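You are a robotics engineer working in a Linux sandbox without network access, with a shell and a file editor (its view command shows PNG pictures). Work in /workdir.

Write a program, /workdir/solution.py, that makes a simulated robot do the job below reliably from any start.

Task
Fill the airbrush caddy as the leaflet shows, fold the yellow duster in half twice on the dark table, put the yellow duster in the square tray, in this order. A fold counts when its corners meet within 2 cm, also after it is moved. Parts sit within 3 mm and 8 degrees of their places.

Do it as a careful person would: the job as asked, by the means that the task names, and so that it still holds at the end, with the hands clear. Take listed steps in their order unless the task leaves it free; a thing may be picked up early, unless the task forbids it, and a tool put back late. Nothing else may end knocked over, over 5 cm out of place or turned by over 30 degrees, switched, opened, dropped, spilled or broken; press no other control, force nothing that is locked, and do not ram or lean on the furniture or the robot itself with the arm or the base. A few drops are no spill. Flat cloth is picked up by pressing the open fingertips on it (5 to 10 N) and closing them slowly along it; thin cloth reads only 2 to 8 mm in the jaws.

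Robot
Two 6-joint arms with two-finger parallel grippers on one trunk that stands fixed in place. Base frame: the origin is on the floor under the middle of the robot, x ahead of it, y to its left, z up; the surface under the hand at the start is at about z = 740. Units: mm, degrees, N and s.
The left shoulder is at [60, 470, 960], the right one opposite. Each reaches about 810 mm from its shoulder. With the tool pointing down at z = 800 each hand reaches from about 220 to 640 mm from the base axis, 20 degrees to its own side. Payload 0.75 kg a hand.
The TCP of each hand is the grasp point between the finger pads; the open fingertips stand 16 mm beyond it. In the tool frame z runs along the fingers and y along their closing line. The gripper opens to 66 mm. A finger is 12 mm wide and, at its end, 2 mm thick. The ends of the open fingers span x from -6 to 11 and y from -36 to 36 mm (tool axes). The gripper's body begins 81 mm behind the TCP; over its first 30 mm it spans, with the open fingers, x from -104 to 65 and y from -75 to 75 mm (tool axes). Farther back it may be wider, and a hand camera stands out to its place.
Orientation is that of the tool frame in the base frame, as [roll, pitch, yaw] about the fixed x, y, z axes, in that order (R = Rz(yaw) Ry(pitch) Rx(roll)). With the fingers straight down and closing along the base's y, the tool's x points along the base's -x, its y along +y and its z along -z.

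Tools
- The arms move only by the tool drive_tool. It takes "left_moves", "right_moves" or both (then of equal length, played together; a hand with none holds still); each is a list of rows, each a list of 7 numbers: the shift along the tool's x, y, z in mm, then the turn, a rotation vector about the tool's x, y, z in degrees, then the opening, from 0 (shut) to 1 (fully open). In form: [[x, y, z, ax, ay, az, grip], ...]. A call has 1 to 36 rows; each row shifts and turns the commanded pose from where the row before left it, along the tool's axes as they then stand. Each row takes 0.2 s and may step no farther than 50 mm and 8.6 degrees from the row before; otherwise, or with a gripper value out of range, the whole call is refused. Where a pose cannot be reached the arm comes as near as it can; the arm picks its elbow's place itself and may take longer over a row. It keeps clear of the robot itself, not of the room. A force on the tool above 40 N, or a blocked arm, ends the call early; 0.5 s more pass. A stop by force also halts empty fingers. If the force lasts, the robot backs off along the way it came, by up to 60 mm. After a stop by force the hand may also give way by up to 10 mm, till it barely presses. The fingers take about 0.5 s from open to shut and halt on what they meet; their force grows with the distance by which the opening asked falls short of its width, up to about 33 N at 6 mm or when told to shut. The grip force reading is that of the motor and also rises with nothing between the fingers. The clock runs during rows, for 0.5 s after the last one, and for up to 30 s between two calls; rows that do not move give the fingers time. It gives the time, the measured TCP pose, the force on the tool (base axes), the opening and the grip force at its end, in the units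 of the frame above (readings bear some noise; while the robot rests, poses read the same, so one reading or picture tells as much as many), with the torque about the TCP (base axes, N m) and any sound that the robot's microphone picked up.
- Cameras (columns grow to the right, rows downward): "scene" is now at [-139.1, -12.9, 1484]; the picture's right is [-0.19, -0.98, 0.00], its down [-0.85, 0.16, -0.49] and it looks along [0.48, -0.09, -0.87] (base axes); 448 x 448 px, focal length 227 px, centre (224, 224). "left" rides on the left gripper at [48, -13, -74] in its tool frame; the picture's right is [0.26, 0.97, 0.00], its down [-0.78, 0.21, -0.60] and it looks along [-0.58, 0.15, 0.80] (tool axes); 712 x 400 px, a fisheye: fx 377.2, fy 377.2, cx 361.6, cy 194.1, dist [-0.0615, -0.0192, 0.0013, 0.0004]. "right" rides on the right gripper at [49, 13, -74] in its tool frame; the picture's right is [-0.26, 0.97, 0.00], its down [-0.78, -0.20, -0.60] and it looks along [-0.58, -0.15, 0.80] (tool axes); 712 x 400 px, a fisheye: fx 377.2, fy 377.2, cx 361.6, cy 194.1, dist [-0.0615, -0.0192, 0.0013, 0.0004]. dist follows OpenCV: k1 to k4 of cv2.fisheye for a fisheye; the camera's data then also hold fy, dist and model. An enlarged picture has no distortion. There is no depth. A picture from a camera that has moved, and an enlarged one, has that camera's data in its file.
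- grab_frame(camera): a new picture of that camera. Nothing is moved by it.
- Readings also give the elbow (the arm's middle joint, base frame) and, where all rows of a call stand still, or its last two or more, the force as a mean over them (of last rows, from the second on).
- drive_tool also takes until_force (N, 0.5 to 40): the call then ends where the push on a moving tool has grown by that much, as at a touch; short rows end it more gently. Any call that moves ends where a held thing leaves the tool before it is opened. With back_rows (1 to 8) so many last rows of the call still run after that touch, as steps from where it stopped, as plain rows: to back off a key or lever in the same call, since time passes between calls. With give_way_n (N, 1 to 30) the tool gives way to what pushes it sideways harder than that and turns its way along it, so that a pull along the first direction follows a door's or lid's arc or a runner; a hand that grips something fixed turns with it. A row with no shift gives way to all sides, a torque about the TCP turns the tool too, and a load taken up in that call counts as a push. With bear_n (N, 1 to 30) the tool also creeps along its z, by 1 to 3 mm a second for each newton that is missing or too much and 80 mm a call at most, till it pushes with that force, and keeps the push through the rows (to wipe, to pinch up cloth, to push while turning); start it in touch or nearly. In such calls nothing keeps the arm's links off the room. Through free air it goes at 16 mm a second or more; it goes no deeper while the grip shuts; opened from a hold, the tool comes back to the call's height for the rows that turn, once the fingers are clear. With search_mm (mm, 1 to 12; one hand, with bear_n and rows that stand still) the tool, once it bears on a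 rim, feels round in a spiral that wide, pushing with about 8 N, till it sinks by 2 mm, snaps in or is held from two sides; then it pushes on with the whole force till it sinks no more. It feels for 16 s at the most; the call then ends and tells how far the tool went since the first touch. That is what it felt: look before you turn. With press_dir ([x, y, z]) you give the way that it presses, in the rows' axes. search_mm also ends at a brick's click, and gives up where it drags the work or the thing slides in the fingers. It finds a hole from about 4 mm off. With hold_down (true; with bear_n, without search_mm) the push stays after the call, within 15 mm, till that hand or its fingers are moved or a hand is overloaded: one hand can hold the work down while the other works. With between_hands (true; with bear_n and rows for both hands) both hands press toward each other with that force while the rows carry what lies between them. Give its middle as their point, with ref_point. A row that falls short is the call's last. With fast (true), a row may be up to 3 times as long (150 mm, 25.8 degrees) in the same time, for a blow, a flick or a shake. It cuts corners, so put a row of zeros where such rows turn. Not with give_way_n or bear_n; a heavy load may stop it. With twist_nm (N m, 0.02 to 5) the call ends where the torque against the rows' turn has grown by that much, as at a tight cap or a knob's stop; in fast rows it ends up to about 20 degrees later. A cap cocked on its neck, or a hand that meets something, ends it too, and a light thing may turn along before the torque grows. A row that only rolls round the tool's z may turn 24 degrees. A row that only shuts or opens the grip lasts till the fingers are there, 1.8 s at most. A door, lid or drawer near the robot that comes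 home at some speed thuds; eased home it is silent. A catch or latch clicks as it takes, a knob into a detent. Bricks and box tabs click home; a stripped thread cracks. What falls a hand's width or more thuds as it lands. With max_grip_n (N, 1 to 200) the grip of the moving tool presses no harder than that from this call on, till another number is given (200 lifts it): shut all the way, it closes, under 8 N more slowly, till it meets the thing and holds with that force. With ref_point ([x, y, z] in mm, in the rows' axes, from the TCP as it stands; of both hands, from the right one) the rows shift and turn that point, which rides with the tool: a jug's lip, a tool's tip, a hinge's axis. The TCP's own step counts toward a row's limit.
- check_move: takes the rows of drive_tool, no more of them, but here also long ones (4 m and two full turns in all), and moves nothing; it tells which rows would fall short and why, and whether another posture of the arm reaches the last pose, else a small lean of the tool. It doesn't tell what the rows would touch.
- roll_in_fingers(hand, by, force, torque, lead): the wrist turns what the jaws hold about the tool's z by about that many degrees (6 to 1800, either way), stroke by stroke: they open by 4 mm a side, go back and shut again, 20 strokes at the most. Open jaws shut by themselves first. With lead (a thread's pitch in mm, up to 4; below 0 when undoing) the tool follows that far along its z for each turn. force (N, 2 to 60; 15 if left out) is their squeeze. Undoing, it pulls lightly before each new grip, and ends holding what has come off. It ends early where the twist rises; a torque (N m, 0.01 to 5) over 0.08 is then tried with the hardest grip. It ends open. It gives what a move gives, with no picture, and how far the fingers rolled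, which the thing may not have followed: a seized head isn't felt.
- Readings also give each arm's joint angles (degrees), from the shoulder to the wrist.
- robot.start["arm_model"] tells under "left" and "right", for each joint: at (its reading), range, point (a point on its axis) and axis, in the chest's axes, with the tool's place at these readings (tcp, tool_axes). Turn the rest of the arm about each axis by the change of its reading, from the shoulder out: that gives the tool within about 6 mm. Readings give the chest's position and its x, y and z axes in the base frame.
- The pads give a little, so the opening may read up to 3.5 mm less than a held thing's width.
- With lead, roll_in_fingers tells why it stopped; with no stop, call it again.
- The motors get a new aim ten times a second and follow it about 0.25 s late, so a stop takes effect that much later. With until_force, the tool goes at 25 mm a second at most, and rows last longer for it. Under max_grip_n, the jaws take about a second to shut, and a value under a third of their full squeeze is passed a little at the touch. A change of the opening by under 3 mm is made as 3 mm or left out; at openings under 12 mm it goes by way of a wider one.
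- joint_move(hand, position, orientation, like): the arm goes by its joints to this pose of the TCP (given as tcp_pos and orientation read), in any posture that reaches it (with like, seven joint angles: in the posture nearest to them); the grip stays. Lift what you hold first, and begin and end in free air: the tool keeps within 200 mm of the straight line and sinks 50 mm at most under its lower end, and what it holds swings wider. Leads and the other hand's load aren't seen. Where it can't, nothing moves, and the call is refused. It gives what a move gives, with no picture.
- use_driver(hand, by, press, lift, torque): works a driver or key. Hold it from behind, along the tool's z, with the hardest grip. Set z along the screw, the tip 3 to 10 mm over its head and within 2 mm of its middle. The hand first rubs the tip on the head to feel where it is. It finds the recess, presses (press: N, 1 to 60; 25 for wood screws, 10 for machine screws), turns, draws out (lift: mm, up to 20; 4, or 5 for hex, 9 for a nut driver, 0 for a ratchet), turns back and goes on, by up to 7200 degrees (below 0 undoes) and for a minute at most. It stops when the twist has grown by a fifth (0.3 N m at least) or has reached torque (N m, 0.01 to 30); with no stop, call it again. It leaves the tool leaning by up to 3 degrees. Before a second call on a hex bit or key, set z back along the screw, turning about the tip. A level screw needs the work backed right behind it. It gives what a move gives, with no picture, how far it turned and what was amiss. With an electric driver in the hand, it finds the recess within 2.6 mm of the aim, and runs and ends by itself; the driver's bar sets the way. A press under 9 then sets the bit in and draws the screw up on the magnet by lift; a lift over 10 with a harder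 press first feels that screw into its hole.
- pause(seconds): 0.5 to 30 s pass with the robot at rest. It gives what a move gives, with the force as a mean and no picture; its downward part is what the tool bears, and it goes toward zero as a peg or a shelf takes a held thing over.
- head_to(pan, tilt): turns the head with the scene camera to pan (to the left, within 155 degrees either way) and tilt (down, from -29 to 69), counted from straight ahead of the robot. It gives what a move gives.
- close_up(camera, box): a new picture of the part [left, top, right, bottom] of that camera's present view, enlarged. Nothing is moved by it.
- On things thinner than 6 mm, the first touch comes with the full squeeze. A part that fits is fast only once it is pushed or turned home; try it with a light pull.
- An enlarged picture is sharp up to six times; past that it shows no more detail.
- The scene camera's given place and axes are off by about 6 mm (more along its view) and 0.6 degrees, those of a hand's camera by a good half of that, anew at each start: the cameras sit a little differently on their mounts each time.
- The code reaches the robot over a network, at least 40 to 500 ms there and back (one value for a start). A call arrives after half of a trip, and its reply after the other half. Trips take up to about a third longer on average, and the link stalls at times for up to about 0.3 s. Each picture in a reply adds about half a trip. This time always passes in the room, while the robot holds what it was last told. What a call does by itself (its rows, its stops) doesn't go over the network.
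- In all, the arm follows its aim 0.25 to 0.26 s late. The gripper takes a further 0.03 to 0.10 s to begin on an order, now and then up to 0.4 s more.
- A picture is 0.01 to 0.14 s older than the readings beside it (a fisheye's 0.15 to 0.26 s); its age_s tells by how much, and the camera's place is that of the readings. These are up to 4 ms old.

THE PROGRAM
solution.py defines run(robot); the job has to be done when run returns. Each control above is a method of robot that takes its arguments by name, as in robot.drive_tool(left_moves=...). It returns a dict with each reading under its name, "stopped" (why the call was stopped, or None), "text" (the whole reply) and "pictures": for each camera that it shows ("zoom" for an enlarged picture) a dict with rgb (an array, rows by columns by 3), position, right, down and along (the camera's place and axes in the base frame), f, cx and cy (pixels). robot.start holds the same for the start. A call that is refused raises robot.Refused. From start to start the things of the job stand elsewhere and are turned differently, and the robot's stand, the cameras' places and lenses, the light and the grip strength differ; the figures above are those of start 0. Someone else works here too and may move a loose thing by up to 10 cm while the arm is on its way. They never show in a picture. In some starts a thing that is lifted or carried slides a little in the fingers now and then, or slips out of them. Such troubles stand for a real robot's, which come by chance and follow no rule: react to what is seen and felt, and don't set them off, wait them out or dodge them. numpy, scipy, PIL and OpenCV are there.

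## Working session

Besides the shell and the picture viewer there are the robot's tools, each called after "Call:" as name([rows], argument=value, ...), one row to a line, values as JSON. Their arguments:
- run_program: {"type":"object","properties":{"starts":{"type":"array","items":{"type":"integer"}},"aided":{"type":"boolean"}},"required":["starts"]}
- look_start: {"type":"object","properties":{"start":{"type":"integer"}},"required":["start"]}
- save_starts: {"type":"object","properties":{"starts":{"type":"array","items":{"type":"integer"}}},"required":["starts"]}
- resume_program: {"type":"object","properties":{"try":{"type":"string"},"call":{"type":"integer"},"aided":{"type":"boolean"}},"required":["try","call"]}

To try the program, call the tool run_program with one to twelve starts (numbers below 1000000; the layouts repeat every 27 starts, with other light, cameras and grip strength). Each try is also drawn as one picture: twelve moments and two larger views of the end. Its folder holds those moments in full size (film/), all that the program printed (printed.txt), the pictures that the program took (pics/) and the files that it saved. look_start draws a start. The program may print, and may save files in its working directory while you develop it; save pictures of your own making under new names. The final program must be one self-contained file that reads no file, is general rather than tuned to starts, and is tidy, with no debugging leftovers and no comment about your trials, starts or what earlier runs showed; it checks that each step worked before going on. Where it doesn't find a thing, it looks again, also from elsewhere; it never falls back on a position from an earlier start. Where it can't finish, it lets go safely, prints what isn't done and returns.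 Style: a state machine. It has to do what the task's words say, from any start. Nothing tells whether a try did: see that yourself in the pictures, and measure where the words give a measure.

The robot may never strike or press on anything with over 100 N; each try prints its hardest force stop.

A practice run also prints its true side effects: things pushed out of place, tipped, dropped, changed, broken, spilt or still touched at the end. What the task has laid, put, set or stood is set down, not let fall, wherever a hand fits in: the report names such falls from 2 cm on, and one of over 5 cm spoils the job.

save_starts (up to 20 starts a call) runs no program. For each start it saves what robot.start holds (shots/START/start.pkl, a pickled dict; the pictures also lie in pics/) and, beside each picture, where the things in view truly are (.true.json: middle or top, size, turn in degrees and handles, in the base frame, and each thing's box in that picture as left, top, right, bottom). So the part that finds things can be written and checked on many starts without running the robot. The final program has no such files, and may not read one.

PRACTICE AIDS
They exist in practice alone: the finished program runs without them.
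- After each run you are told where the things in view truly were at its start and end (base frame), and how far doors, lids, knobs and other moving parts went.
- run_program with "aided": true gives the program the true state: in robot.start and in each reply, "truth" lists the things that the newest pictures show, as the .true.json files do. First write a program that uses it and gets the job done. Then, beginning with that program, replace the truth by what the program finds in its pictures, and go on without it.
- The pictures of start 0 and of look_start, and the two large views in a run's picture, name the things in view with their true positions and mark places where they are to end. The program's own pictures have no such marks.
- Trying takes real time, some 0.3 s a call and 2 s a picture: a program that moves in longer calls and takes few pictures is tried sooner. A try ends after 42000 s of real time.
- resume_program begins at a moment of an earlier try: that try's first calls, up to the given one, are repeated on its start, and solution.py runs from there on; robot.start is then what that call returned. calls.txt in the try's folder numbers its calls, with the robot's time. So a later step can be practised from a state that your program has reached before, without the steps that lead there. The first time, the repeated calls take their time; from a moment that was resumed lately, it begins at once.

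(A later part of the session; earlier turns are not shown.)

Call:
run_program(starts=[1705,1710,1739,1744,1773,1774,1802,1806,1835,1810,1843,1858], aided=true)

```text
start 1705: the program ran to its end; ended at 836 s after 433 calls; force stops 0; side effects: none; picture: runs/043_start1705/film.png
truly, at the start (base frame, mm): airbrush middle [317.0, 230.0, 756.0], turned -90.0 degrees; red paint bottle middle [498.0, 13.0, 772.0], turned -20.0 degrees; yellow paint bottle middle [405.0, 8.0, 772.0], turned 119.0 degrees; blue paint bottle middle [423.0, 69.0, 772.0], turned 170.0 degrees; green paint bottle middle [265.0, 248.0, 771.0], turned -6.0 degrees; cleaner bottle middle [322.0, 115.0, 784.0], turned 62.0 degrees; large colour cup middle [412.0, 200.0, 765.0], turned 35.0 degrees; small colour cup middle [266.0, 77.0, 753.0], turned 106.0 degrees; moisture trap middle [327.0, 406.0, 762.0], turned -132.0 degrees; brass hose coupler middle [356.0, 4.0, 756.0], turned 89.0 degrees; nozzle pot middle [404.0, 150.0, 764.0], turned -168.0 degrees; needle oil bottle middle [458.0, 404.0, 761.0], turned -77.0 degrees; yellow duster middle [422.0, -74.0, 741.0], its own corners [[555.0, -210.0, 741.0], [559.0, 50.0, 741.0], [296.0, 57.0, 741.0], [292.0, -203.0, 741.0]], 100% lying open; dark table top [500.0, -50.0, 740.0], turned -90.0 degrees; square tray top [421.0, -345.0, 744.0], turned 90.0 degrees; airbrush project board middle [461.0, 240.0, 745.0], turned -90.0 degrees
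truly, at the end (base frame, mm): airbrush middle [502.0, 239.0, 765.0], turned -89.0 degrees; red paint bottle middle [601.0, 284.0, 790.0], turned 29.0 degrees; yellow paint bottle middle [602.0, 236.0, 790.0], turned 149.0 degrees; blue paint bottle middle [602.0, 189.0, 790.0], turned -150.0 degrees; green paint bottle middle [602.0, 141.0, 790.0], turned 64.0 degrees; cleaner bottle middle [601.0, 334.0, 793.0], turned 82.0 degrees; large colour cup middle [555.0, 338.0, 774.0], turned 55.0 degrees; small colour cup middle [556.0, 294.0, 772.0], turned 106.0 degrees; moisture trap middle [556.0, 254.0, 781.0], turned -142.0 degrees; brass hose coupler middle [556.0, 215.0, 774.0], turned 83.0 degrees; nozzle pot middle [556.0, 177.0, 773.0], turned 162.0 degrees; needle oil bottle middle [555.0, 138.0, 780.0], turned -76.0 degrees; yellow duster middle [428.0, -349.0, 749.0], its own corners [[361.0, -278.0, 746.0], [364.0, -291.0, 748.0], [372.0, -291.0, 750.0], [364.0, -291.0, 745.0]], 26% lying open; dark table top [500.0, -50.0, 740.0], turned -90.0 degrees; square tray top [421.0, -345.0, 744.0], turned 90.0 degrees; square tray middle [421.0, -345.0, 751.0], turned -90.0 degrees

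start 1710: the program ran to its end; ended at 1783 s after 900 calls; force stops 0; side effects: none; picture: runs/043_start1710/film.png
truly, at the start (base frame, mm): airbrush middle [367.0, 280.0, 756.0], turned -90.0 degrees; red paint bottle middle [457.0, 20.0, 772.0], turned -84.0 degrees; yellow paint bottle middle [348.0, 454.0, 771.0], turned 22.0 degrees; blue paint bottle middle [578.0, 48.0, 772.0], turned 101.0 degrees; green paint bottle middle [343.0, 403.0, 781.0], turned -169.0 degrees; cleaner bottle middle [441.0, 305.0, 784.0], turned 92.0 degrees; large colour cup middle [458.0, 417.0, 765.0], turned -55.0 degrees; small colour cup middle [389.0, 62.0, 754.0], turned -71.0 degrees; moisture trap middle [430.0, 216.0, 772.0], turned 159.0 degrees; brass hose coupler middle [507.0, 80.0, 756.0], turned 180.0 degrees; nozzle pot middle [439.0, 364.0, 764.0], turned -116.0 degrees; needle oil bottle middle [527.0, 462.0, 748.0], turned 0.0 degrees; yellow duster middle [472.0, -24.0, 741.0], its own corners [[605.0, -160.0, 741.0], [609.0, 100.0, 741.0], [346.0, 107.0, 741.0], [342.0, -153.0, 741.0]], 100% lying open; dark table top [550.0, 0.0, 740.0], turned -90.0 degrees; square tray top [471.0, -295.0, 744.0], turned 90.0 degrees; airbrush project board middle [511.0, 290.0, 745.0], turned -90.0 degrees
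truly, at the end (base frame, mm): airbrush middle [552.0, 290.0, 765.0], turned -90.0 degrees; red paint bottle middle [652.0, 332.0, 790.0], turned -44.0 degrees; yellow paint bottle middle [651.0, 286.0, 790.0], turned 142.0 degrees; blue paint bottle middle [653.0, 238.0, 790.0], turned 101.0 degrees; green paint bottle middle [652.0, 191.0, 790.0], turned 22.0 degrees; cleaner bottle middle [652.0, 383.0, 793.0], turned 112.0 degrees; large colour cup middle [607.0, 388.0, 774.0], turned -55.0 degrees; small colour cup middle [606.0, 344.0, 772.0], turned -80.0 degrees; moisture trap middle [606.0, 304.0, 781.0], turned 169.0 degrees; brass hose coupler middle [606.0, 259.0, 778.0], turned 161.0 degrees; nozzle pot middle [606.0, 227.0, 773.0], turned -126.0 degrees; yellow duster middle [468.0, -306.0, 750.0], its own corners [[393.0, -255.0, 746.0], [394.0, -258.0, 748.0], [394.0, -262.0, 750.0], [403.0, -262.0, 745.0]], 26% lying open; dark table top [550.0, 0.0, 740.0], turned -90.0 degrees; square tray top [471.0, -295.0, 744.0], turned 90.0 degrees; square tray middle [471.0, -295.0, 751.0], turned -90.0 degrees; airbrush project board middle [511.0, 290.0, 745.0], turned -90.0 degrees
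Not done: the brass hose coupler is not in the caddy

start 1739: the program ran to its end; ended at 1002 s after 469 calls; force stops 0; side effects: none; picture: runs/043_start1739/film.png
truly, at the start (base frame, mm): airbrush middle [417.0, 280.0, 756.0], turned -90.0 degrees; red paint bottle middle [481.0, 341.0, 781.0], turned -172.0 degrees; yellow paint bottle middle [540.0, 427.0, 781.0], turned -89.0 degrees; blue paint bottle middle [514.0, 163.0, 781.0], turned -106.0 degrees; green paint bottle middle [473.0, 277.0, 781.0], turned 43.0 degrees; cleaner bottle middle [402.0, 422.0, 784.0], turned -4.0 degrees; large colour cup middle [415.0, 141.0, 765.0], turned 93.0 degrees; small colour cup middle [359.0, 381.0, 748.0], turned -90.0 degrees; moisture trap middle [545.0, 377.0, 772.0], turned 58.0 degrees; brass hose coupler middle [589.0, 28.0, 756.0], turned -141.0 degrees; nozzle pot middle [364.0, 314.0, 754.0], turned 160.0 degrees; yellow duster middle [522.0, -23.0, 741.0], its own corners [[655.0, -160.0, 741.0], [659.0, 101.0, 741.0], [396.0, 108.0, 741.0], [392.0, -153.0, 741.0]], 100% lying open; dark table top [599.0, 0.0, 740.0], turned -90.0 degrees; square tray top [521.0, -295.0, 744.0], turned 90.0 degrees; airbrush project board middle [561.0, 290.0, 745.0], turned -90.0 degrees; airbrush caddy middle [652.0, 290.0, 760.0], turned -90.0 degrees
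truly, at the end (base frame, mm): airbrush middle [601.0, 290.0, 765.0], turned -90.0 degrees; red paint bottle middle [701.0, 333.0, 790.0], turned 39.0 degrees; yellow paint bottle middle [701.0, 286.0, 790.0], turned 92.0 degrees; blue paint bottle middle [701.0, 239.0, 790.0], turned -166.0 degrees; green paint bottle middle [702.0, 192.0, 790.0], turned -116.0 degrees; cleaner bottle middle [701.0, 383.0, 793.0], turned 27.0 degrees; large colour cup middle [656.0, 387.0, 774.0], turned 134.0 degrees; small colour cup middle [654.0, 345.0, 772.0], turned 37.0 degrees; moisture trap middle [655.0, 306.0, 781.0], turned 49.0 degrees; nozzle pot middle [656.0, 228.0, 773.0], turned -143.0 degrees; yellow duster middle [521.0, -304.0, 750.0], its own corners [[459.0, -235.0, 746.0], [467.0, -239.0, 748.0], [463.0, -246.0, 751.0], [463.0, -246.0, 745.0]], 26% lying open; dark table top [599.0, 0.0, 740.0], turned -90.0 degrees; square tray top [521.0, -295.0, 744.0], turned 90.0 degrees; square tray middle [521.0, -295.0, 751.0], turned -90.0 degrees

start 1744: the program ran to its end; ended at 963 s after 416 calls; force stops 0; side effects: none; picture: runs/043_start1744/film.png
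truly, at the start (base frame, mm): airbrush middle [367.0, 180.0, 756.0], turned -90.0 degrees; red paint bottle middle [464.0, 151.0, 781.0], turned 56.0 degrees; yellow paint bottle middle [417.0, 138.0, 781.0], turned 158.0 degrees; blue paint bottle middle [484.0, 235.0, 781.0], turned -47.0 degrees; green paint bottle middle [324.0, -27.0, 771.0], turned -138.0 degrees; cleaner bottle middle [439.0, -41.0, 775.0], turned 8.0 degrees; large colour cup middle [359.0, 323.0, 765.0], turned 8.0 degrees; small colour cup middle [427.0, 87.0, 763.0], turned -70.0 degrees; moisture trap middle [458.0, -88.0, 763.0], turned -7.0 degrees; brass hose coupler middle [474.0, 354.0, 755.0], turned 0.0 degrees; nozzle pot middle [462.0, 294.0, 764.0], turned 111.0 degrees; needle oil bottle middle [313.0, 296.0, 761.0], turned -19.0 degrees; yellow duster middle [476.0, -144.0, 741.0], its own corners [[611.0, -278.0, 741.0], [611.0, -18.0, 741.0], [349.0, -14.0, 741.0], [348.0, -274.0, 741.0]], 100% lying open; dark table top [550.0, -100.0, 740.0], turned -90.0 degrees; square tray top [471.0, -395.0, 744.0], turned 90.0 degrees; airbrush project board middle [511.0, 190.0, 745.0], turned -90.0 degrees
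truly, at the end (base frame, mm): airbrush middle [551.0, 190.0, 765.0], turned -90.0 degrees; red paint bottle middle [652.0, 233.0, 790.0], turned 75.0 degrees; yellow paint bottle middle [652.0, 185.0, 790.0], turned -71.0 degrees; blue paint bottle middle [652.0, 138.0, 790.0], turned 53.0 degrees; green paint bottle middle [652.0, 91.0, 790.0], turned 1.0 degrees; cleaner bottle middle [652.0, 284.0, 793.0], turned 37.0 degrees; large colour cup middle [606.0, 287.0, 774.0], turned 9.0 degrees; small colour cup middle [606.0, 245.0, 772.0], turned -71.0 degrees; moisture trap middle [606.0, 205.0, 781.0], turned 103.0 degrees; brass hose coupler middle [606.0, 165.0, 774.0], turned -40.0 degrees; nozzle pot middle [606.0, 127.0, 773.0], turned 112.0 degrees; needle oil bottle middle [606.0, 88.0, 780.0], turned 119.0 degrees; yellow duster middle [478.0, -401.0, 750.0], its own corners [[415.0, -332.0, 745.0], [425.0, -335.0, 748.0], [424.0, -338.0, 750.0], [417.0, -345.0, 745.0]], 25% lying open; dark table top [550.0, -100.0, 740.0], turned -90.0 degrees; square tray top [471.0, -395.0, 744.0], turned 90.0 degrees; square tray middle [471.0, -395.0, 751.0], turned -90.0 degrees

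start 1773: the program ran to its end; ended at 932 s after 443 calls; force stops 0; side effects: none; picture: runs/043_start1773/film.png
truly, at the start (base frame, mm): airbrush middle [317.0, 330.0, 756.0], turned -90.0 degrees; red paint bottle middle [480.0, 44.0, 772.0], turned -36.0 degrees; yellow paint bottle middle [273.0, 446.0, 771.0], turned -77.0 degrees; blue paint bottle middle [278.0, 490.0, 771.0], turned 6.0 degrees; green paint bottle middle [381.0, 398.0, 781.0], turned -90.0 degrees; cleaner bottle middle [395.0, 286.0, 784.0], turned 175.0 degrees; large colour cup middle [421.0, 218.0, 765.0], turned -87.0 degrees; moisture trap middle [450.0, 417.0, 772.0], turned -36.0 degrees; brass hose coupler middle [301.0, 208.0, 765.0], turned 42.0 degrees; needle oil bottle middle [323.0, 489.0, 771.0], turned -45.0 degrees; yellow duster middle [422.0, 27.0, 741.0], its own corners [[555.0, -110.0, 741.0], [559.0, 151.0, 741.0], [296.0, 158.0, 741.0], [292.0, -103.0, 741.0]], 100% lying open; dark table top [499.0, 50.0, 740.0], turned -90.0 degrees; square tray top [421.0, -245.0, 744.0], turned 90.0 degrees; airbrush project board middle [461.0, 340.0, 745.0], turned -90.0 degrees; caddy leaflet middle [648.0, -99.0, 885.0], turned -89.0 degrees; square tray middle [421.0, -245.0, 751.0], turned -90.0 degrees
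truly, at the end (base frame, mm): airbrush middle [501.0, 341.0, 765.0], turned -90.0 degrees; red paint bottle middle [602.0, 383.0, 790.0], turned 4.0 degrees; yellow paint bottle middle [602.0, 336.0, 790.0], turned -117.0 degrees; blue paint bottle middle [602.0, 290.0, 790.0], turned -73.0 degrees; green paint bottle middle [602.0, 243.0, 790.0], turned -89.0 degrees; cleaner bottle middle [602.0, 434.0, 793.0], turned 176.0 degrees; large colour cup middle [556.0, 437.0, 774.0], turned -56.0 degrees; moisture trap middle [557.0, 354.0, 781.0], turned -35.0 degrees; brass hose coupler middle [557.0, 316.0, 774.0], turned 53.0 degrees; needle oil bottle middle [556.0, 237.0, 780.0], turned -64.0 degrees; yellow duster middle [418.0, -249.0, 749.0], its own corners [[353.0, -176.0, 748.0], [354.0, -192.0, 748.0], [357.0, -196.0, 750.0], [357.0, -191.0, 745.0]], 27% lying open; dark table top [499.0, 50.0, 740.0], turned -90.0 degrees; square tray top [421.0, -245.0, 744.0], turned 90.0 degrees; airbrush project board middle [461.0, 340.0, 745.0], turned -90.0 degrees; airbrush caddy middle [553.0, 340.0, 760.0], turned -90.0 degrees; square tray middle [421.0, -245.0, 751.0], turned -90.0 degrees

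start 1774: the program ran to its end; ended at 1017 s after 472 calls; force stops 0; side effects: none; picture: runs/043_start1774/film.png
truly, at the start (base frame, mm): airbrush middle [417.0, 180.0, 756.0], turned -90.0 degrees; red paint bottle middle [465.0, 139.0, 781.0], turned 94.0 degrees; yellow paint bottle middle [445.0, 298.0, 781.0], turned 5.0 degrees; blue paint bottle middle [528.0, 315.0, 781.0], turned -70.0 degrees; green paint bottle middle [412.0, 371.0, 752.0], turned -1.0 degrees; cleaner bottle middle [535.0, 138.0, 784.0], turned -141.0 degrees; large colour cup middle [410.0, 56.0, 765.0], turned 92.0 degrees; small colour cup middle [509.0, 227.0, 763.0], turned 170.0 degrees; moisture trap middle [584.0, -70.0, 763.0], turned -74.0 degrees; brass hose coupler middle [524.0, 59.0, 765.0], turned -93.0 degrees; needle oil bottle middle [553.0, 356.0, 761.0], turned -17.0 degrees; yellow duster middle [522.0, -123.0, 741.0], its own corners [[655.0, -260.0, 741.0], [659.0, 1.0, 741.0], [396.0, 8.0, 741.0], [392.0, -253.0, 741.0]], 100% lying open; dark table top [600.0, -100.0, 740.0], turned -90.0 degrees; square tray top [521.0, -395.0, 744.0], turned 90.0 degrees; square tray middle [521.0, -395.0, 751.0], turned -90.0 degrees; caddy leaflet middle [743.0, -200.0, 885.0], turned -90.0 degrees
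truly, at the end (base frame, mm): airbrush middle [601.0, 190.0, 765.0], turned -91.0 degrees; red paint bottle middle [701.0, 233.0, 790.0], turned -120.0 degrees; yellow paint bottle middle [702.0, 186.0, 790.0], turned 175.0 degrees; blue paint bottle middle [702.0, 140.0, 790.0], turned 20.0 degrees; green paint bottle middle [702.0, 93.0, 790.0], turned -125.0 degrees; cleaner bottle middle [702.0, 284.0, 793.0], turned -82.0 degrees; large colour cup middle [655.0, 287.0, 774.0], turned 124.0 degrees; small colour cup middle [655.0, 244.0, 772.0], turned 170.0 degrees; moisture trap middle [656.0, 205.0, 781.0], turned 108.0 degrees; brass hose coupler middle [655.0, 167.0, 774.0], turned 17.0 degrees; needle oil bottle middle [656.0, 88.0, 780.0], turned 52.0 degrees; yellow duster middle [528.0, -403.0, 750.0], its own corners [[465.0, -329.0, 747.0], [470.0, -343.0, 748.0], [475.0, -344.0, 750.0], [468.0, -344.0, 745.0]], 26% lying open; dark table top [600.0, -100.0, 740.0], turned -90.0 degrees; square tray top [521.0, -395.0, 744.0], turned 90.0 degrees; square tray middle [521.0, -395.0, 751.0], turned -90.0 degrees

start 1802: the program ran to its end; ended at 953 s after 483 calls; force stops 0; side effects: none; picture: runs/043_start1802/film.png
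truly, at the start (base frame, mm): airbrush middle [317.0, 129.0, 753.0], turned 63.0 degrees; red paint bottle middle [397.0, 170.0, 781.0], turned -97.0 degrees; yellow paint bottle middle [309.0, 319.0, 781.0], turned 121.0 degrees; blue paint bottle middle [444.0, 280.0, 781.0], turned -140.0 degrees; green paint bottle middle [267.0, 267.0, 771.0], turned 22.0 degrees; cleaner bottle middle [453.0, -23.0, 775.0], turned -22.0 degrees; large colour cup middle [339.0, 254.0, 765.0], turned -85.0 degrees; small colour cup middle [443.0, 59.0, 754.0], turned -114.0 degrees; moisture trap middle [338.0, 367.0, 772.0], turned -84.0 degrees; brass hose coupler middle [266.0, 409.0, 755.0], turned -58.0 degrees; nozzle pot middle [515.0, 110.0, 750.0], turned 9.0 degrees; needle oil bottle middle [404.0, 270.0, 771.0], turned 70.0 degrees; yellow duster middle [422.0, -23.0, 741.0], its own corners [[555.0, -160.0, 741.0], [559.0, 101.0, 741.0], [296.0, 108.0, 741.0], [292.0, -153.0, 741.0]], 100% lying open; dark table top [499.0, 0.0, 740.0], turned -90.0 degrees; square tray top [421.0, -295.0, 744.0], turned 90.0 degrees; airbrush project board middle [461.0, 290.0, 745.0], turned -90.0 degrees
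truly, at the end (base frame, mm): airbrush middle [502.0, 290.0, 765.0], turned -90.0 degrees; red paint bottle middle [601.0, 333.0, 790.0], turned -98.0 degrees; yellow paint bottle middle [601.0, 287.0, 790.0], turned 131.0 degrees; blue paint bottle middle [602.0, 238.0, 790.0], turned -140.0 degrees; green paint bottle middle [601.0, 193.0, 790.0], turned 162.0 degrees; cleaner bottle middle [602.0, 383.0, 793.0], turned 17.0 degrees; large colour cup middle [556.0, 387.0, 774.0], turned -56.0 degrees; small colour cup middle [555.0, 345.0, 772.0], turned -124.0 degrees; moisture trap middle [556.0, 304.0, 781.0], turned -85.0 degrees; brass hose coupler middle [556.0, 266.0, 774.0], turned -79.0 degrees; nozzle pot middle [555.0, 229.0, 773.0], turned -97.0 degrees; needle oil bottle middle [556.0, 187.0, 780.0], turned 79.0 degrees; yellow duster middle [424.0, -297.0, 751.0], its own corners [[357.0, -234.0, 745.0], [364.0, -234.0, 747.0], [364.0, -238.0, 749.0], [362.0, -247.0, 745.0]], 25% lying open; dark table top [499.0, 0.0, 740.0], turned -90.0 degrees; square tray top [421.0, -295.0, 744.0], turned 90.0 degrees; square tray middle [421.0, -295.0, 751.0], turned -90.0 degrees

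start 1806: the program ran to its end; ended at 975 s after 471 calls; force stops 0; side effects: none; picture: runs/043_start1806/film.png
truly, at the start (base frame, mm): airbrush middle [317.0, 180.0, 756.0], turned -90.0 degrees; red paint bottle middle [427.0, 132.0, 781.0], turned -63.0 degrees; yellow paint bottle middle [469.0, 354.0, 771.0], turned 58.0 degrees; blue paint bottle middle [437.0, -37.0, 772.0], turned 44.0 degrees; green paint bottle middle [370.0, 223.0, 781.0], turned 1.0 degrees; cleaner bottle middle [410.0, 73.0, 784.0], turned -161.0 degrees; large colour cup middle [376.0, -98.0, 756.0], turned 178.0 degrees; small colour cup middle [393.0, 356.0, 753.0], turned 79.0 degrees; moisture trap middle [360.0, 313.0, 772.0], turned -162.0 degrees; nozzle pot middle [516.0, -30.0, 755.0], turned 117.0 degrees; needle oil bottle middle [268.0, 172.0, 761.0], turned 7.0 degrees; yellow duster middle [422.0, -124.0, 741.0], its own corners [[555.0, -260.0, 741.0], [559.0, 0.0, 741.0], [296.0, 7.0, 741.0], [292.0, -253.0, 741.0]], 100% lying open; dark table top [500.0, -100.0, 740.0], turned -90.0 degrees; square tray top [421.0, -395.0, 744.0], turned 90.0 degrees; airbrush project board middle [461.0, 190.0, 745.0], turned -90.0 degrees; square tray middle [421.0, -395.0, 751.0], turned -90.0 degrees
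truly, at the end (base frame, mm): airbrush middle [501.0, 189.0, 765.0], turned -90.0 degrees; red paint bottle middle [603.0, 232.0, 790.0], turned -52.0 degrees; yellow paint bottle middle [601.0, 186.0, 790.0], turned 48.0 degrees; blue paint bottle middle [603.0, 139.0, 790.0], turned 74.0 degrees; green paint bottle middle [602.0, 91.0, 790.0], turned -159.0 degrees; cleaner bottle middle [602.0, 283.0, 793.0], turned -131.0 degrees; large colour cup middle [555.0, 288.0, 774.0], turned -61.0 degrees; small colour cup middle [557.0, 244.0, 772.0], turned 40.0 degrees; moisture trap middle [556.0, 204.0, 781.0], turned -163.0 degrees; nozzle pot middle [556.0, 127.0, 773.0], turned 88.0 degrees; needle oil bottle middle [555.0, 88.0, 780.0], turned 57.0 degrees; yellow duster middle [426.0, -403.0, 750.0], its own corners [[368.0, -331.0, 747.0], [368.0, -343.0, 748.0], [370.0, -341.0, 749.0], [373.0, -340.0, 745.0]], 26% lying open; dark table top [500.0, -100.0, 740.0], turned -90.0 degrees; square tray top [421.0, -395.0, 744.0], turned 90.0 degrees; square tray middle [421.0, -395.0, 751.0], turned -90.0 degrees

start 1835: the program ran to its end; ended at 1057 s after 454 calls; force stops 0; side effects: none; picture: runs/043_start1835/film.png
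truly, at the start (base frame, mm): airbrush middle [417.0, 230.0, 756.0], turned -90.0 degrees; red paint bottle middle [573.0, 12.0, 772.0], turned -130.0 degrees; yellow paint bottle middle [621.0, 388.0, 781.0], turned 115.0 degrees; blue paint bottle middle [528.0, 238.0, 781.0], turned 51.0 degrees; green paint bottle middle [486.0, 429.0, 752.0], turned 178.0 degrees; cleaner bottle middle [415.0, 341.0, 784.0], turned 108.0 degrees; large colour cup middle [582.0, 94.0, 765.0], turned -2.0 degrees; small colour cup middle [360.0, 271.0, 753.0], turned -69.0 degrees; moisture trap middle [548.0, 283.0, 772.0], turned 30.0 degrees; brass hose coupler middle [491.0, 186.0, 765.0], turned -95.0 degrees; nozzle pot middle [519.0, 327.0, 764.0], turned 64.0 degrees; needle oil bottle middle [421.0, 118.0, 771.0], turned 38.0 degrees; yellow duster middle [534.0, -97.0, 741.0], its own corners [[667.0, -233.0, 741.0], [671.0, 27.0, 741.0], [408.0, 35.0, 741.0], [404.0, -225.0, 741.0]], 100% lying open; dark table top [600.0, -50.0, 740.0], turned -90.0 degrees; square tray top [521.0, -345.0, 744.0], turned 90.0 degrees; airbrush project board middle [561.0, 240.0, 745.0], turned -90.0 degrees
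truly, at the end (base frame, mm): airbrush middle [601.0, 239.0, 765.0], turned -89.0 degrees; red paint bottle middle [702.0, 282.0, 790.0], turned -60.0 degrees; yellow paint bottle middle [702.0, 235.0, 790.0], turned 166.0 degrees; blue paint bottle middle [702.0, 188.0, 790.0], turned -69.0 degrees; green paint bottle middle [701.0, 141.0, 790.0], turned 59.0 degrees; cleaner bottle middle [701.0, 334.0, 793.0], turned -92.0 degrees; large colour cup middle [655.0, 338.0, 774.0], turned 28.0 degrees; small colour cup middle [656.0, 295.0, 772.0], turned -9.0 degrees; moisture trap middle [655.0, 254.0, 781.0], turned 30.0 degrees; brass hose coupler middle [655.0, 217.0, 774.0], turned 55.0 degrees; nozzle pot middle [655.0, 178.0, 773.0], turned -156.0 degrees; needle oil bottle middle [655.0, 137.0, 780.0], turned 148.0 degrees; yellow duster middle [526.0, -353.0, 751.0], its own corners [[462.0, -284.0, 747.0], [463.0, -300.0, 747.0], [462.0, -301.0, 748.0], [466.0, -293.0, 745.0]], 26% lying open; dark table top [600.0, -50.0, 740.0], turned -90.0 degrees; square tray top [521.0, -345.0, 744.0], turned 90.0 degrees; square tray middle [521.0, -345.0, 751.0], turned -90.0 degrees

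start 1810: the program ran to its end; ended at 1677 s after 662 calls; force stops 0; side effects: none; picture: runs/043_start1810/film.png
truly, at the start (base frame, mm): airbrush middle [367.0, 180.0, 756.0], turned -90.0 degrees; red paint bottle middle [316.0, 195.0, 771.0], turned 13.0 degrees; yellow paint bottle middle [316.0, 246.0, 771.0], turned 88.0 degrees; blue paint bottle middle [476.0, -34.0, 772.0], turned 122.0 degrees; green paint bottle middle [444.0, 105.0, 781.0], turned -148.0 degrees; cleaner bottle middle [377.0, 46.0, 784.0], turned 100.0 degrees; large colour cup middle [419.0, -16.0, 756.0], turned -78.0 degrees; small colour cup middle [384.0, 356.0, 753.0], turned -165.0 degrees; moisture trap middle [456.0, 150.0, 772.0], turned -75.0 degrees; brass hose coupler middle [429.0, 13.0, 748.0], turned -12.0 degrees; needle oil bottle middle [451.0, 352.0, 761.0], turned -93.0 degrees; yellow duster middle [472.0, -124.0, 741.0], its own corners [[605.0, -260.0, 741.0], [609.0, 0.0, 741.0], [346.0, 7.0, 741.0], [342.0, -253.0, 741.0]], 100% lying open; dark table top [550.0, -100.0, 740.0], turned -90.0 degrees; square tray top [471.0, -395.0, 744.0], turned 90.0 degrees; airbrush project board middle [511.0, 190.0, 745.0], turned -90.0 degrees; airbrush caddy middle [602.0, 190.0, 760.0], turned -90.0 degrees
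truly, at the end (base frame, mm): airbrush middle [550.0, 191.0, 765.0], turned -90.0 degrees; red paint bottle middle [651.0, 234.0, 790.0], turned 82.0 degrees; yellow paint bottle middle [651.0, 185.0, 790.0], turned -141.0 degrees; blue paint bottle middle [650.0, 138.0, 790.0], turned 162.0 degrees; green paint bottle middle [650.0, 92.0, 790.0], turned -19.0 degrees; cleaner bottle middle [651.0, 284.0, 793.0], turned 130.0 degrees; large colour cup middle [605.0, 288.0, 774.0], turned -18.0 degrees; small colour cup middle [604.0, 245.0, 772.0], turned 154.0 degrees; moisture trap middle [605.0, 206.0, 781.0], turned -55.0 degrees; brass hose coupler middle [605.0, 165.0, 774.0], turned 77.0 degrees; needle oil bottle middle [604.0, 89.0, 780.0], turned 46.0 degrees; yellow duster middle [476.0, -398.0, 749.0], its own corners [[406.0, -338.0, 747.0], [412.0, -340.0, 748.0], [410.0, -343.0, 749.0], [412.0, -345.0, 745.0]], 27% lying open; dark table top [550.0, -100.0, 740.0], turned -90.0 degrees; square tray top [471.0, -395.0, 744.0], turned 90.0 degrees; square tray middle [471.0, -395.0, 751.0], turned -90.0 degrees

start 1843: the program ran to its end; ended at 983 s after 483 calls; force stops 0; side effects: none; picture: runs/043_start1843/film.png
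truly, at the start (base frame, mm): airbrush middle [387.0, 36.0, 748.0], turned -140.0 degrees; red paint bottle middle [313.0, 197.0, 771.0], turned -145.0 degrees; yellow paint bottle middle [427.0, 422.0, 752.0], turned -171.0 degrees; blue paint bottle middle [465.0, 172.0, 781.0], turned 89.0 degrees; green paint bottle middle [376.0, 189.0, 781.0], turned 54.0 degrees; cleaner bottle middle [352.0, 329.0, 784.0], turned 166.0 degrees; large colour cup middle [585.0, -46.0, 757.0], turned -105.0 degrees; small colour cup middle [474.0, 211.0, 763.0], turned 28.0 degrees; moisture trap middle [413.0, 262.0, 772.0], turned 71.0 degrees; brass hose coupler middle [308.0, 360.0, 755.0], turned 180.0 degrees; nozzle pot middle [418.0, 209.0, 764.0], turned 82.0 degrees; needle oil bottle middle [528.0, 413.0, 749.0], turned -11.0 degrees; yellow duster middle [472.0, -74.0, 741.0], its own corners [[605.0, -210.0, 741.0], [609.0, 50.0, 741.0], [346.0, 57.0, 741.0], [342.0, -203.0, 741.0]], 100% lying open; dark table top [550.0, -50.0, 740.0], turned -90.0 degrees; square tray top [471.0, -345.0, 744.0], turned 90.0 degrees; airbrush project board middle [511.0, 240.0, 745.0], turned -90.0 degrees
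truly, at the end (base frame, mm): airbrush middle [551.0, 241.0, 765.0], turned -90.0 degrees; red paint bottle middle [650.0, 283.0, 790.0], turned -106.0 degrees; yellow paint bottle middle [651.0, 236.0, 790.0], turned 27.0 degrees; blue paint bottle middle [652.0, 188.0, 790.0], turned -151.0 degrees; green paint bottle middle [651.0, 141.0, 790.0], turned -95.0 degrees; cleaner bottle middle [651.0, 333.0, 793.0], turned -175.0 degrees; large colour cup middle [606.0, 337.0, 774.0], turned -165.0 degrees; small colour cup middle [604.0, 294.0, 772.0], turned 47.0 degrees; moisture trap middle [605.0, 256.0, 781.0], turned 81.0 degrees; brass hose coupler middle [605.0, 216.0, 774.0], turned -151.0 degrees; nozzle pot middle [605.0, 178.0, 773.0], turned 63.0 degrees; needle oil bottle middle [605.0, 137.0, 780.0], turned -36.0 degrees; yellow duster middle [469.0, -354.0, 751.0], its own corners [[397.0, -292.0, 745.0], [401.0, -303.0, 748.0], [414.0, -297.0, 748.0], [402.0, -306.0, 745.0]], 25% lying open; dark table top [550.0, -50.0, 740.0], turned -90.0 degrees; square tray top [471.0, -345.0, 744.0], turned 90.0 degrees; square tray middle [471.0, -345.0, 751.0], turned -90.0 degrees

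start 1858: the program ran to its end; ended at 1054 s after 515 calls; force stops 0; side effects: none; picture: runs/043_start1858/film.png
truly, at the start (base frame, mm): airbrush middle [317.0, 180.0, 756.0], turned -90.0 degrees; red paint bottle middle [295.0, 63.0, 781.0], turned 160.0 degrees; yellow paint bottle middle [440.0, -61.0, 772.0], turned 140.0 degrees; blue paint bottle middle [388.0, -41.0, 772.0], turned -177.0 degrees; green paint bottle middle [330.0, 291.0, 781.0], turned -174.0 degrees; cleaner bottle middle [431.0, 378.0, 755.0], turned -5.0 degrees; large colour cup middle [514.0, -33.0, 756.0], turned 119.0 degrees; small colour cup middle [425.0, 220.0, 763.0], turned 179.0 degrees; moisture trap middle [341.0, 5.0, 751.0], turned -177.0 degrees; brass hose coupler middle [437.0, 62.0, 765.0], turned -109.0 degrees; nozzle pot middle [268.0, 328.0, 749.0], turned -111.0 degrees; needle oil bottle middle [392.0, 297.0, 771.0], turned -15.0 degrees; yellow duster middle [422.0, -124.0, 741.0], its own corners [[555.0, -260.0, 741.0], [559.0, 1.0, 741.0], [297.0, 7.0, 741.0], [292.0, -253.0, 741.0]], 100% lying open; dark table top [500.0, -100.0, 740.0], turned -90.0 degrees; square tray top [421.0, -395.0, 744.0], turned 90.0 degrees; airbrush project board middle [461.0, 190.0, 745.0], turned -90.0 degrees
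truly, at the end (base frame, mm): airbrush middle [502.0, 191.0, 765.0], turned -90.0 degrees; red paint bottle middle [600.0, 233.0, 790.0], turned 179.0 degrees; yellow paint bottle middle [602.0, 185.0, 790.0], turned 144.0 degrees; blue paint bottle middle [600.0, 139.0, 790.0], turned -134.0 degrees; green paint bottle middle [602.0, 92.0, 790.0], turned -26.0 degrees; cleaner bottle middle [601.0, 284.0, 793.0], turned 114.0 degrees; large colour cup middle [555.0, 288.0, 774.0], turned -72.0 degrees; small colour cup middle [556.0, 245.0, 772.0], turned 149.0 degrees; moisture trap middle [555.0, 206.0, 781.0], turned -169.0 degrees; brass hose coupler middle [554.0, 167.0, 774.0], turned -109.0 degrees; nozzle pot middle [555.0, 129.0, 773.0], turned 124.0 degrees; needle oil bottle middle [556.0, 88.0, 780.0], turned -43.0 degrees; yellow duster middle [418.0, -407.0, 750.0], its own corners [[357.0, -336.0, 747.0], [353.0, -353.0, 748.0], [353.0, -360.0, 750.0], [363.0, -340.0, 745.0]], 26% lying open; dark table top [500.0, -100.0, 740.0], turned -90.0 degrees; square tray top [421.0, -395.0, 744.0], turned 90.0 degrees; square tray middle [421.0, -395.0, 751.0], turned -90.0 degrees
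```

```bash
cd /workdir; cp -r src dev/src_043; ls runs | tail -15; cd dev; python an20.py 043 ""; grep TROUBLE ../runs/043*/notes.txt | cut -c1-220
```

```text
042_start6745
042_start6773
042_start6802
043_start1705
043_start1710
043_start1739
043_start1744
043_start1773
043_start1774
043_start1802
043_start1806
043_start1810
043_start1835
043_start1843
043_start1858
== 1705
    half n(5,9) f(-8,7) | e(-2,61) | L (12,2)(5,7)(7,12) ALL 14 | Q (13,2)(5,4)(7,8) ALL 13 | tip(107,63) j3.6 | S (13,3)(13,3)(13,11) ALL 17
== 1710
    half n(9,5) f(-3,16) | e(1,55) | L (12,3)(4,2)(9,1) ALL 12 | Q (12,4)(2,3)(7,-3) ALL 13 | tip(81,81) j3.4 | S (7,10)(3,1)(7,1) ALL 12
== 1739
    half n(4,5) f(-8,9) | e(-3,56) | L (14,2)(2,8)(7,8) ALL 14 | Q (14,1)(3,10)(4,3) ALL 14 | tip(98,64) j3.0 | S (11,4)(4,8)(11,4) ALL 13
== 1744
    half n(11,2) f(-1,14) | e(1,58) | L (13,3)(4,7)(8,8) ALL 13 | Q (13,2)(3,10)(7,2) ALL 13 | tip(102,60) j3.0 | S (13,2)(3,10)(6,9) ALL 13
== 1773
    half n(6,8) f(-5,14) | e(3,57) | L (13,3)(9,4)(11,8) ALL 14 | Q (13,3)(9,3)(11,2) ALL 13 | tip(103,71) j4.6 | S (15,4)(16,1)(20,4) ALL 20
== 1774 stow a pose is out of reach
    half n(12,5) f(-1,16) | e(4,59) | L (12,2)(7,8)(8,16) ALL 18 | Q (12,2)(8,6)(7,6) ALL 12 | Q (16,0)(12,3)(13,3) ALL 16 | tip(100,59) j3.1 | S (15,3)(14,5)(15,10) ALL 18
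== 1802
    half n(10,7) f(-2,16) | e(1,57) | L (13,5)(3,6)(8,7) ALL 14 | Q (12,5)(1,7)(7,0) ALL 13 | tip(98,65) j3.2 | S (13,5)(-0,7)(4,7) ALL 14
== 1806
    half n(9,7) f(-2,15) | e(2,59) | L (12,3)(4,3)(4,6) ALL 12 | Q (13,4)(4,2)(3,1) ALL 14 | tip(100,54) j3.2 | S (9,5)(12,-0)(10,2) ALL 12
== 1810
    half n(8,4) f(-3,14) | e(-1,61) | L (13,2)(6,4)(8,8) ALL 13 | Q (13,3)(4,5)(8,0) ALL 13 | tip(93,66) j3.0 | S (7,6)(2,6)(5,4) ALL 9
== 1835
    half n(10,0) f(0,13) | e(-0,59) | L (10,2)(7,7)(8,4) ALL 10 | Q (11,2)(10,1)(11,-1) ALL 11 | tip(95,61) j3.4 | S (9,4)(16,1)(17,-0) ALL 17
== 1843
    half n(7,7) f(-8,10) | e(1,59) | L (-11,10)(-260,-3)(-261,12) ALL 261 | half n(-7,15) f(-11,10) | e(-4,59) | L (16,2)(9,6)(4,22) ALL 23 | Q (16,1)(9,4)(5,18) ALL 20 | tip(85,73) j3.8 | S (14,5)(11,4)(5,17) ALL 18
== 1858
    half n(10,4) f(-2,15) | e(6,57) | L (9,7)(7,-1)(11,0) ALL 11 | Q (9,7)(7,-5)(11,-5) ALL 13 | tip(95,61) j2.9 | S (4,6)(17,-4)(24,-4) ALL 25
../runs/043_start1710/notes.txt:[240 530s] TROUBLE fill the brass hose coupler has turned in the fingers
../runs/043_start1710/notes.txt:[449 910s] TROUBLE fill the brass hose coupler is not where it was seen
../runs/043_start1710/notes.txt:[488 978s] TROUBLE fill the brass hose coupler is not where it was seen
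../runs/043_start1710/notes.txt:[519 1031s] TROUBLE fill the brass hose coupler is not where it was seen
../runs/043_start1710/notes.txt:[560 1118s] TROUBLE fill the brass hose coupler is not where it was seen
../runs/043_start1710/notes.txt:[602 1207s] TROUBLE fill the brass hose coupler is not where it was seen
../runs/043_start1710/notes.txt:[662 1319s] TROUBLE fill the brass hose coupler is not where it was seen
../runs/043_start1710/notes.txt:[692 1370s] TROUBLE fill the brass hose coupler is not where it was seen
../runs/043_start1710/notes.txt:[723 1424s] TROUBLE fill the brass hose coupler is not where it was seen
../runs/043_start1710/notes.txt:[754 1480s] TROUBLE fill the brass hose coupler is not where it was seen
../runs/043_start1739/notes.txt:[208 471s] TROUBLE fill the fingers do not get round the cleaner bottle
../runs/043_start1773/notes.txt:[23 106s] TROUBLE fill the airbrush is not where it was expected
../runs/043_start1774/notes.txt:[182 424s] TROUBLE fill the fingers do not get round the brass hose coupler
../runs/043_start1774/notes.txt:[438 953s] TROUBLE stow a pose is out of reach
../runs/043_start1802/notes.txt:[210 421s] TROUBLE fill the fingers do not get round the brass hose coupler
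../runs/043_start1806/notes.txt:[93 232s] TROUBLE fill the fingers do not get round the large colour cup
../runs/043_start1806/notes.txt:[172 390s] TROUBLE fill the nozzle pot is not where it was expected
../runs/043_start1810/notes.txt:[138 325s] TROUBLE fill the fingers do not get round the nozzle pot
../runs/043_start1810/notes.txt:[185 444s] TROUBLE fill the nozzle pot is not where it was expected
../runs/043_start1810/notes.txt:[216 539s] TROUBLE fill the fingers did not close on the nozzle pot
../runs/043_start1810/notes.txt:[233 608s] TROUBLE fill the nozzle pot is not where it was expected
../runs/043_start1810/notes.txt:[249 662s] TROUBLE fill the nozzle pot is not where it was expected
../runs/043_start1810/notes.txt:[266 727s] TROUBLE fill the nozzle pot is not where it was expected
../runs/043_start1810/notes.txt:[281 778s] TROUBLE fill no way to take the nozzle pot
../runs/043_start1810/notes.txt:[470 1248s] TROUBLE fill the nozzle pot is not where it was expected
../runs/043_start1810/notes.txt:[498 1319s] TROUBLE fill a pose is out of reach
../runs/043_start1835/notes.txt:[21 94s] TROUBLE fill the airbrush is not where it was expected
../runs/043_start1835/notes.txt:[155 411s] TROUBLE fill the brass hose coupler is not where it was expected
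../runs/043_start1858/notes.txt:[324 674s] TROUBLE fill the fingers do not get round the red paint bottle
```

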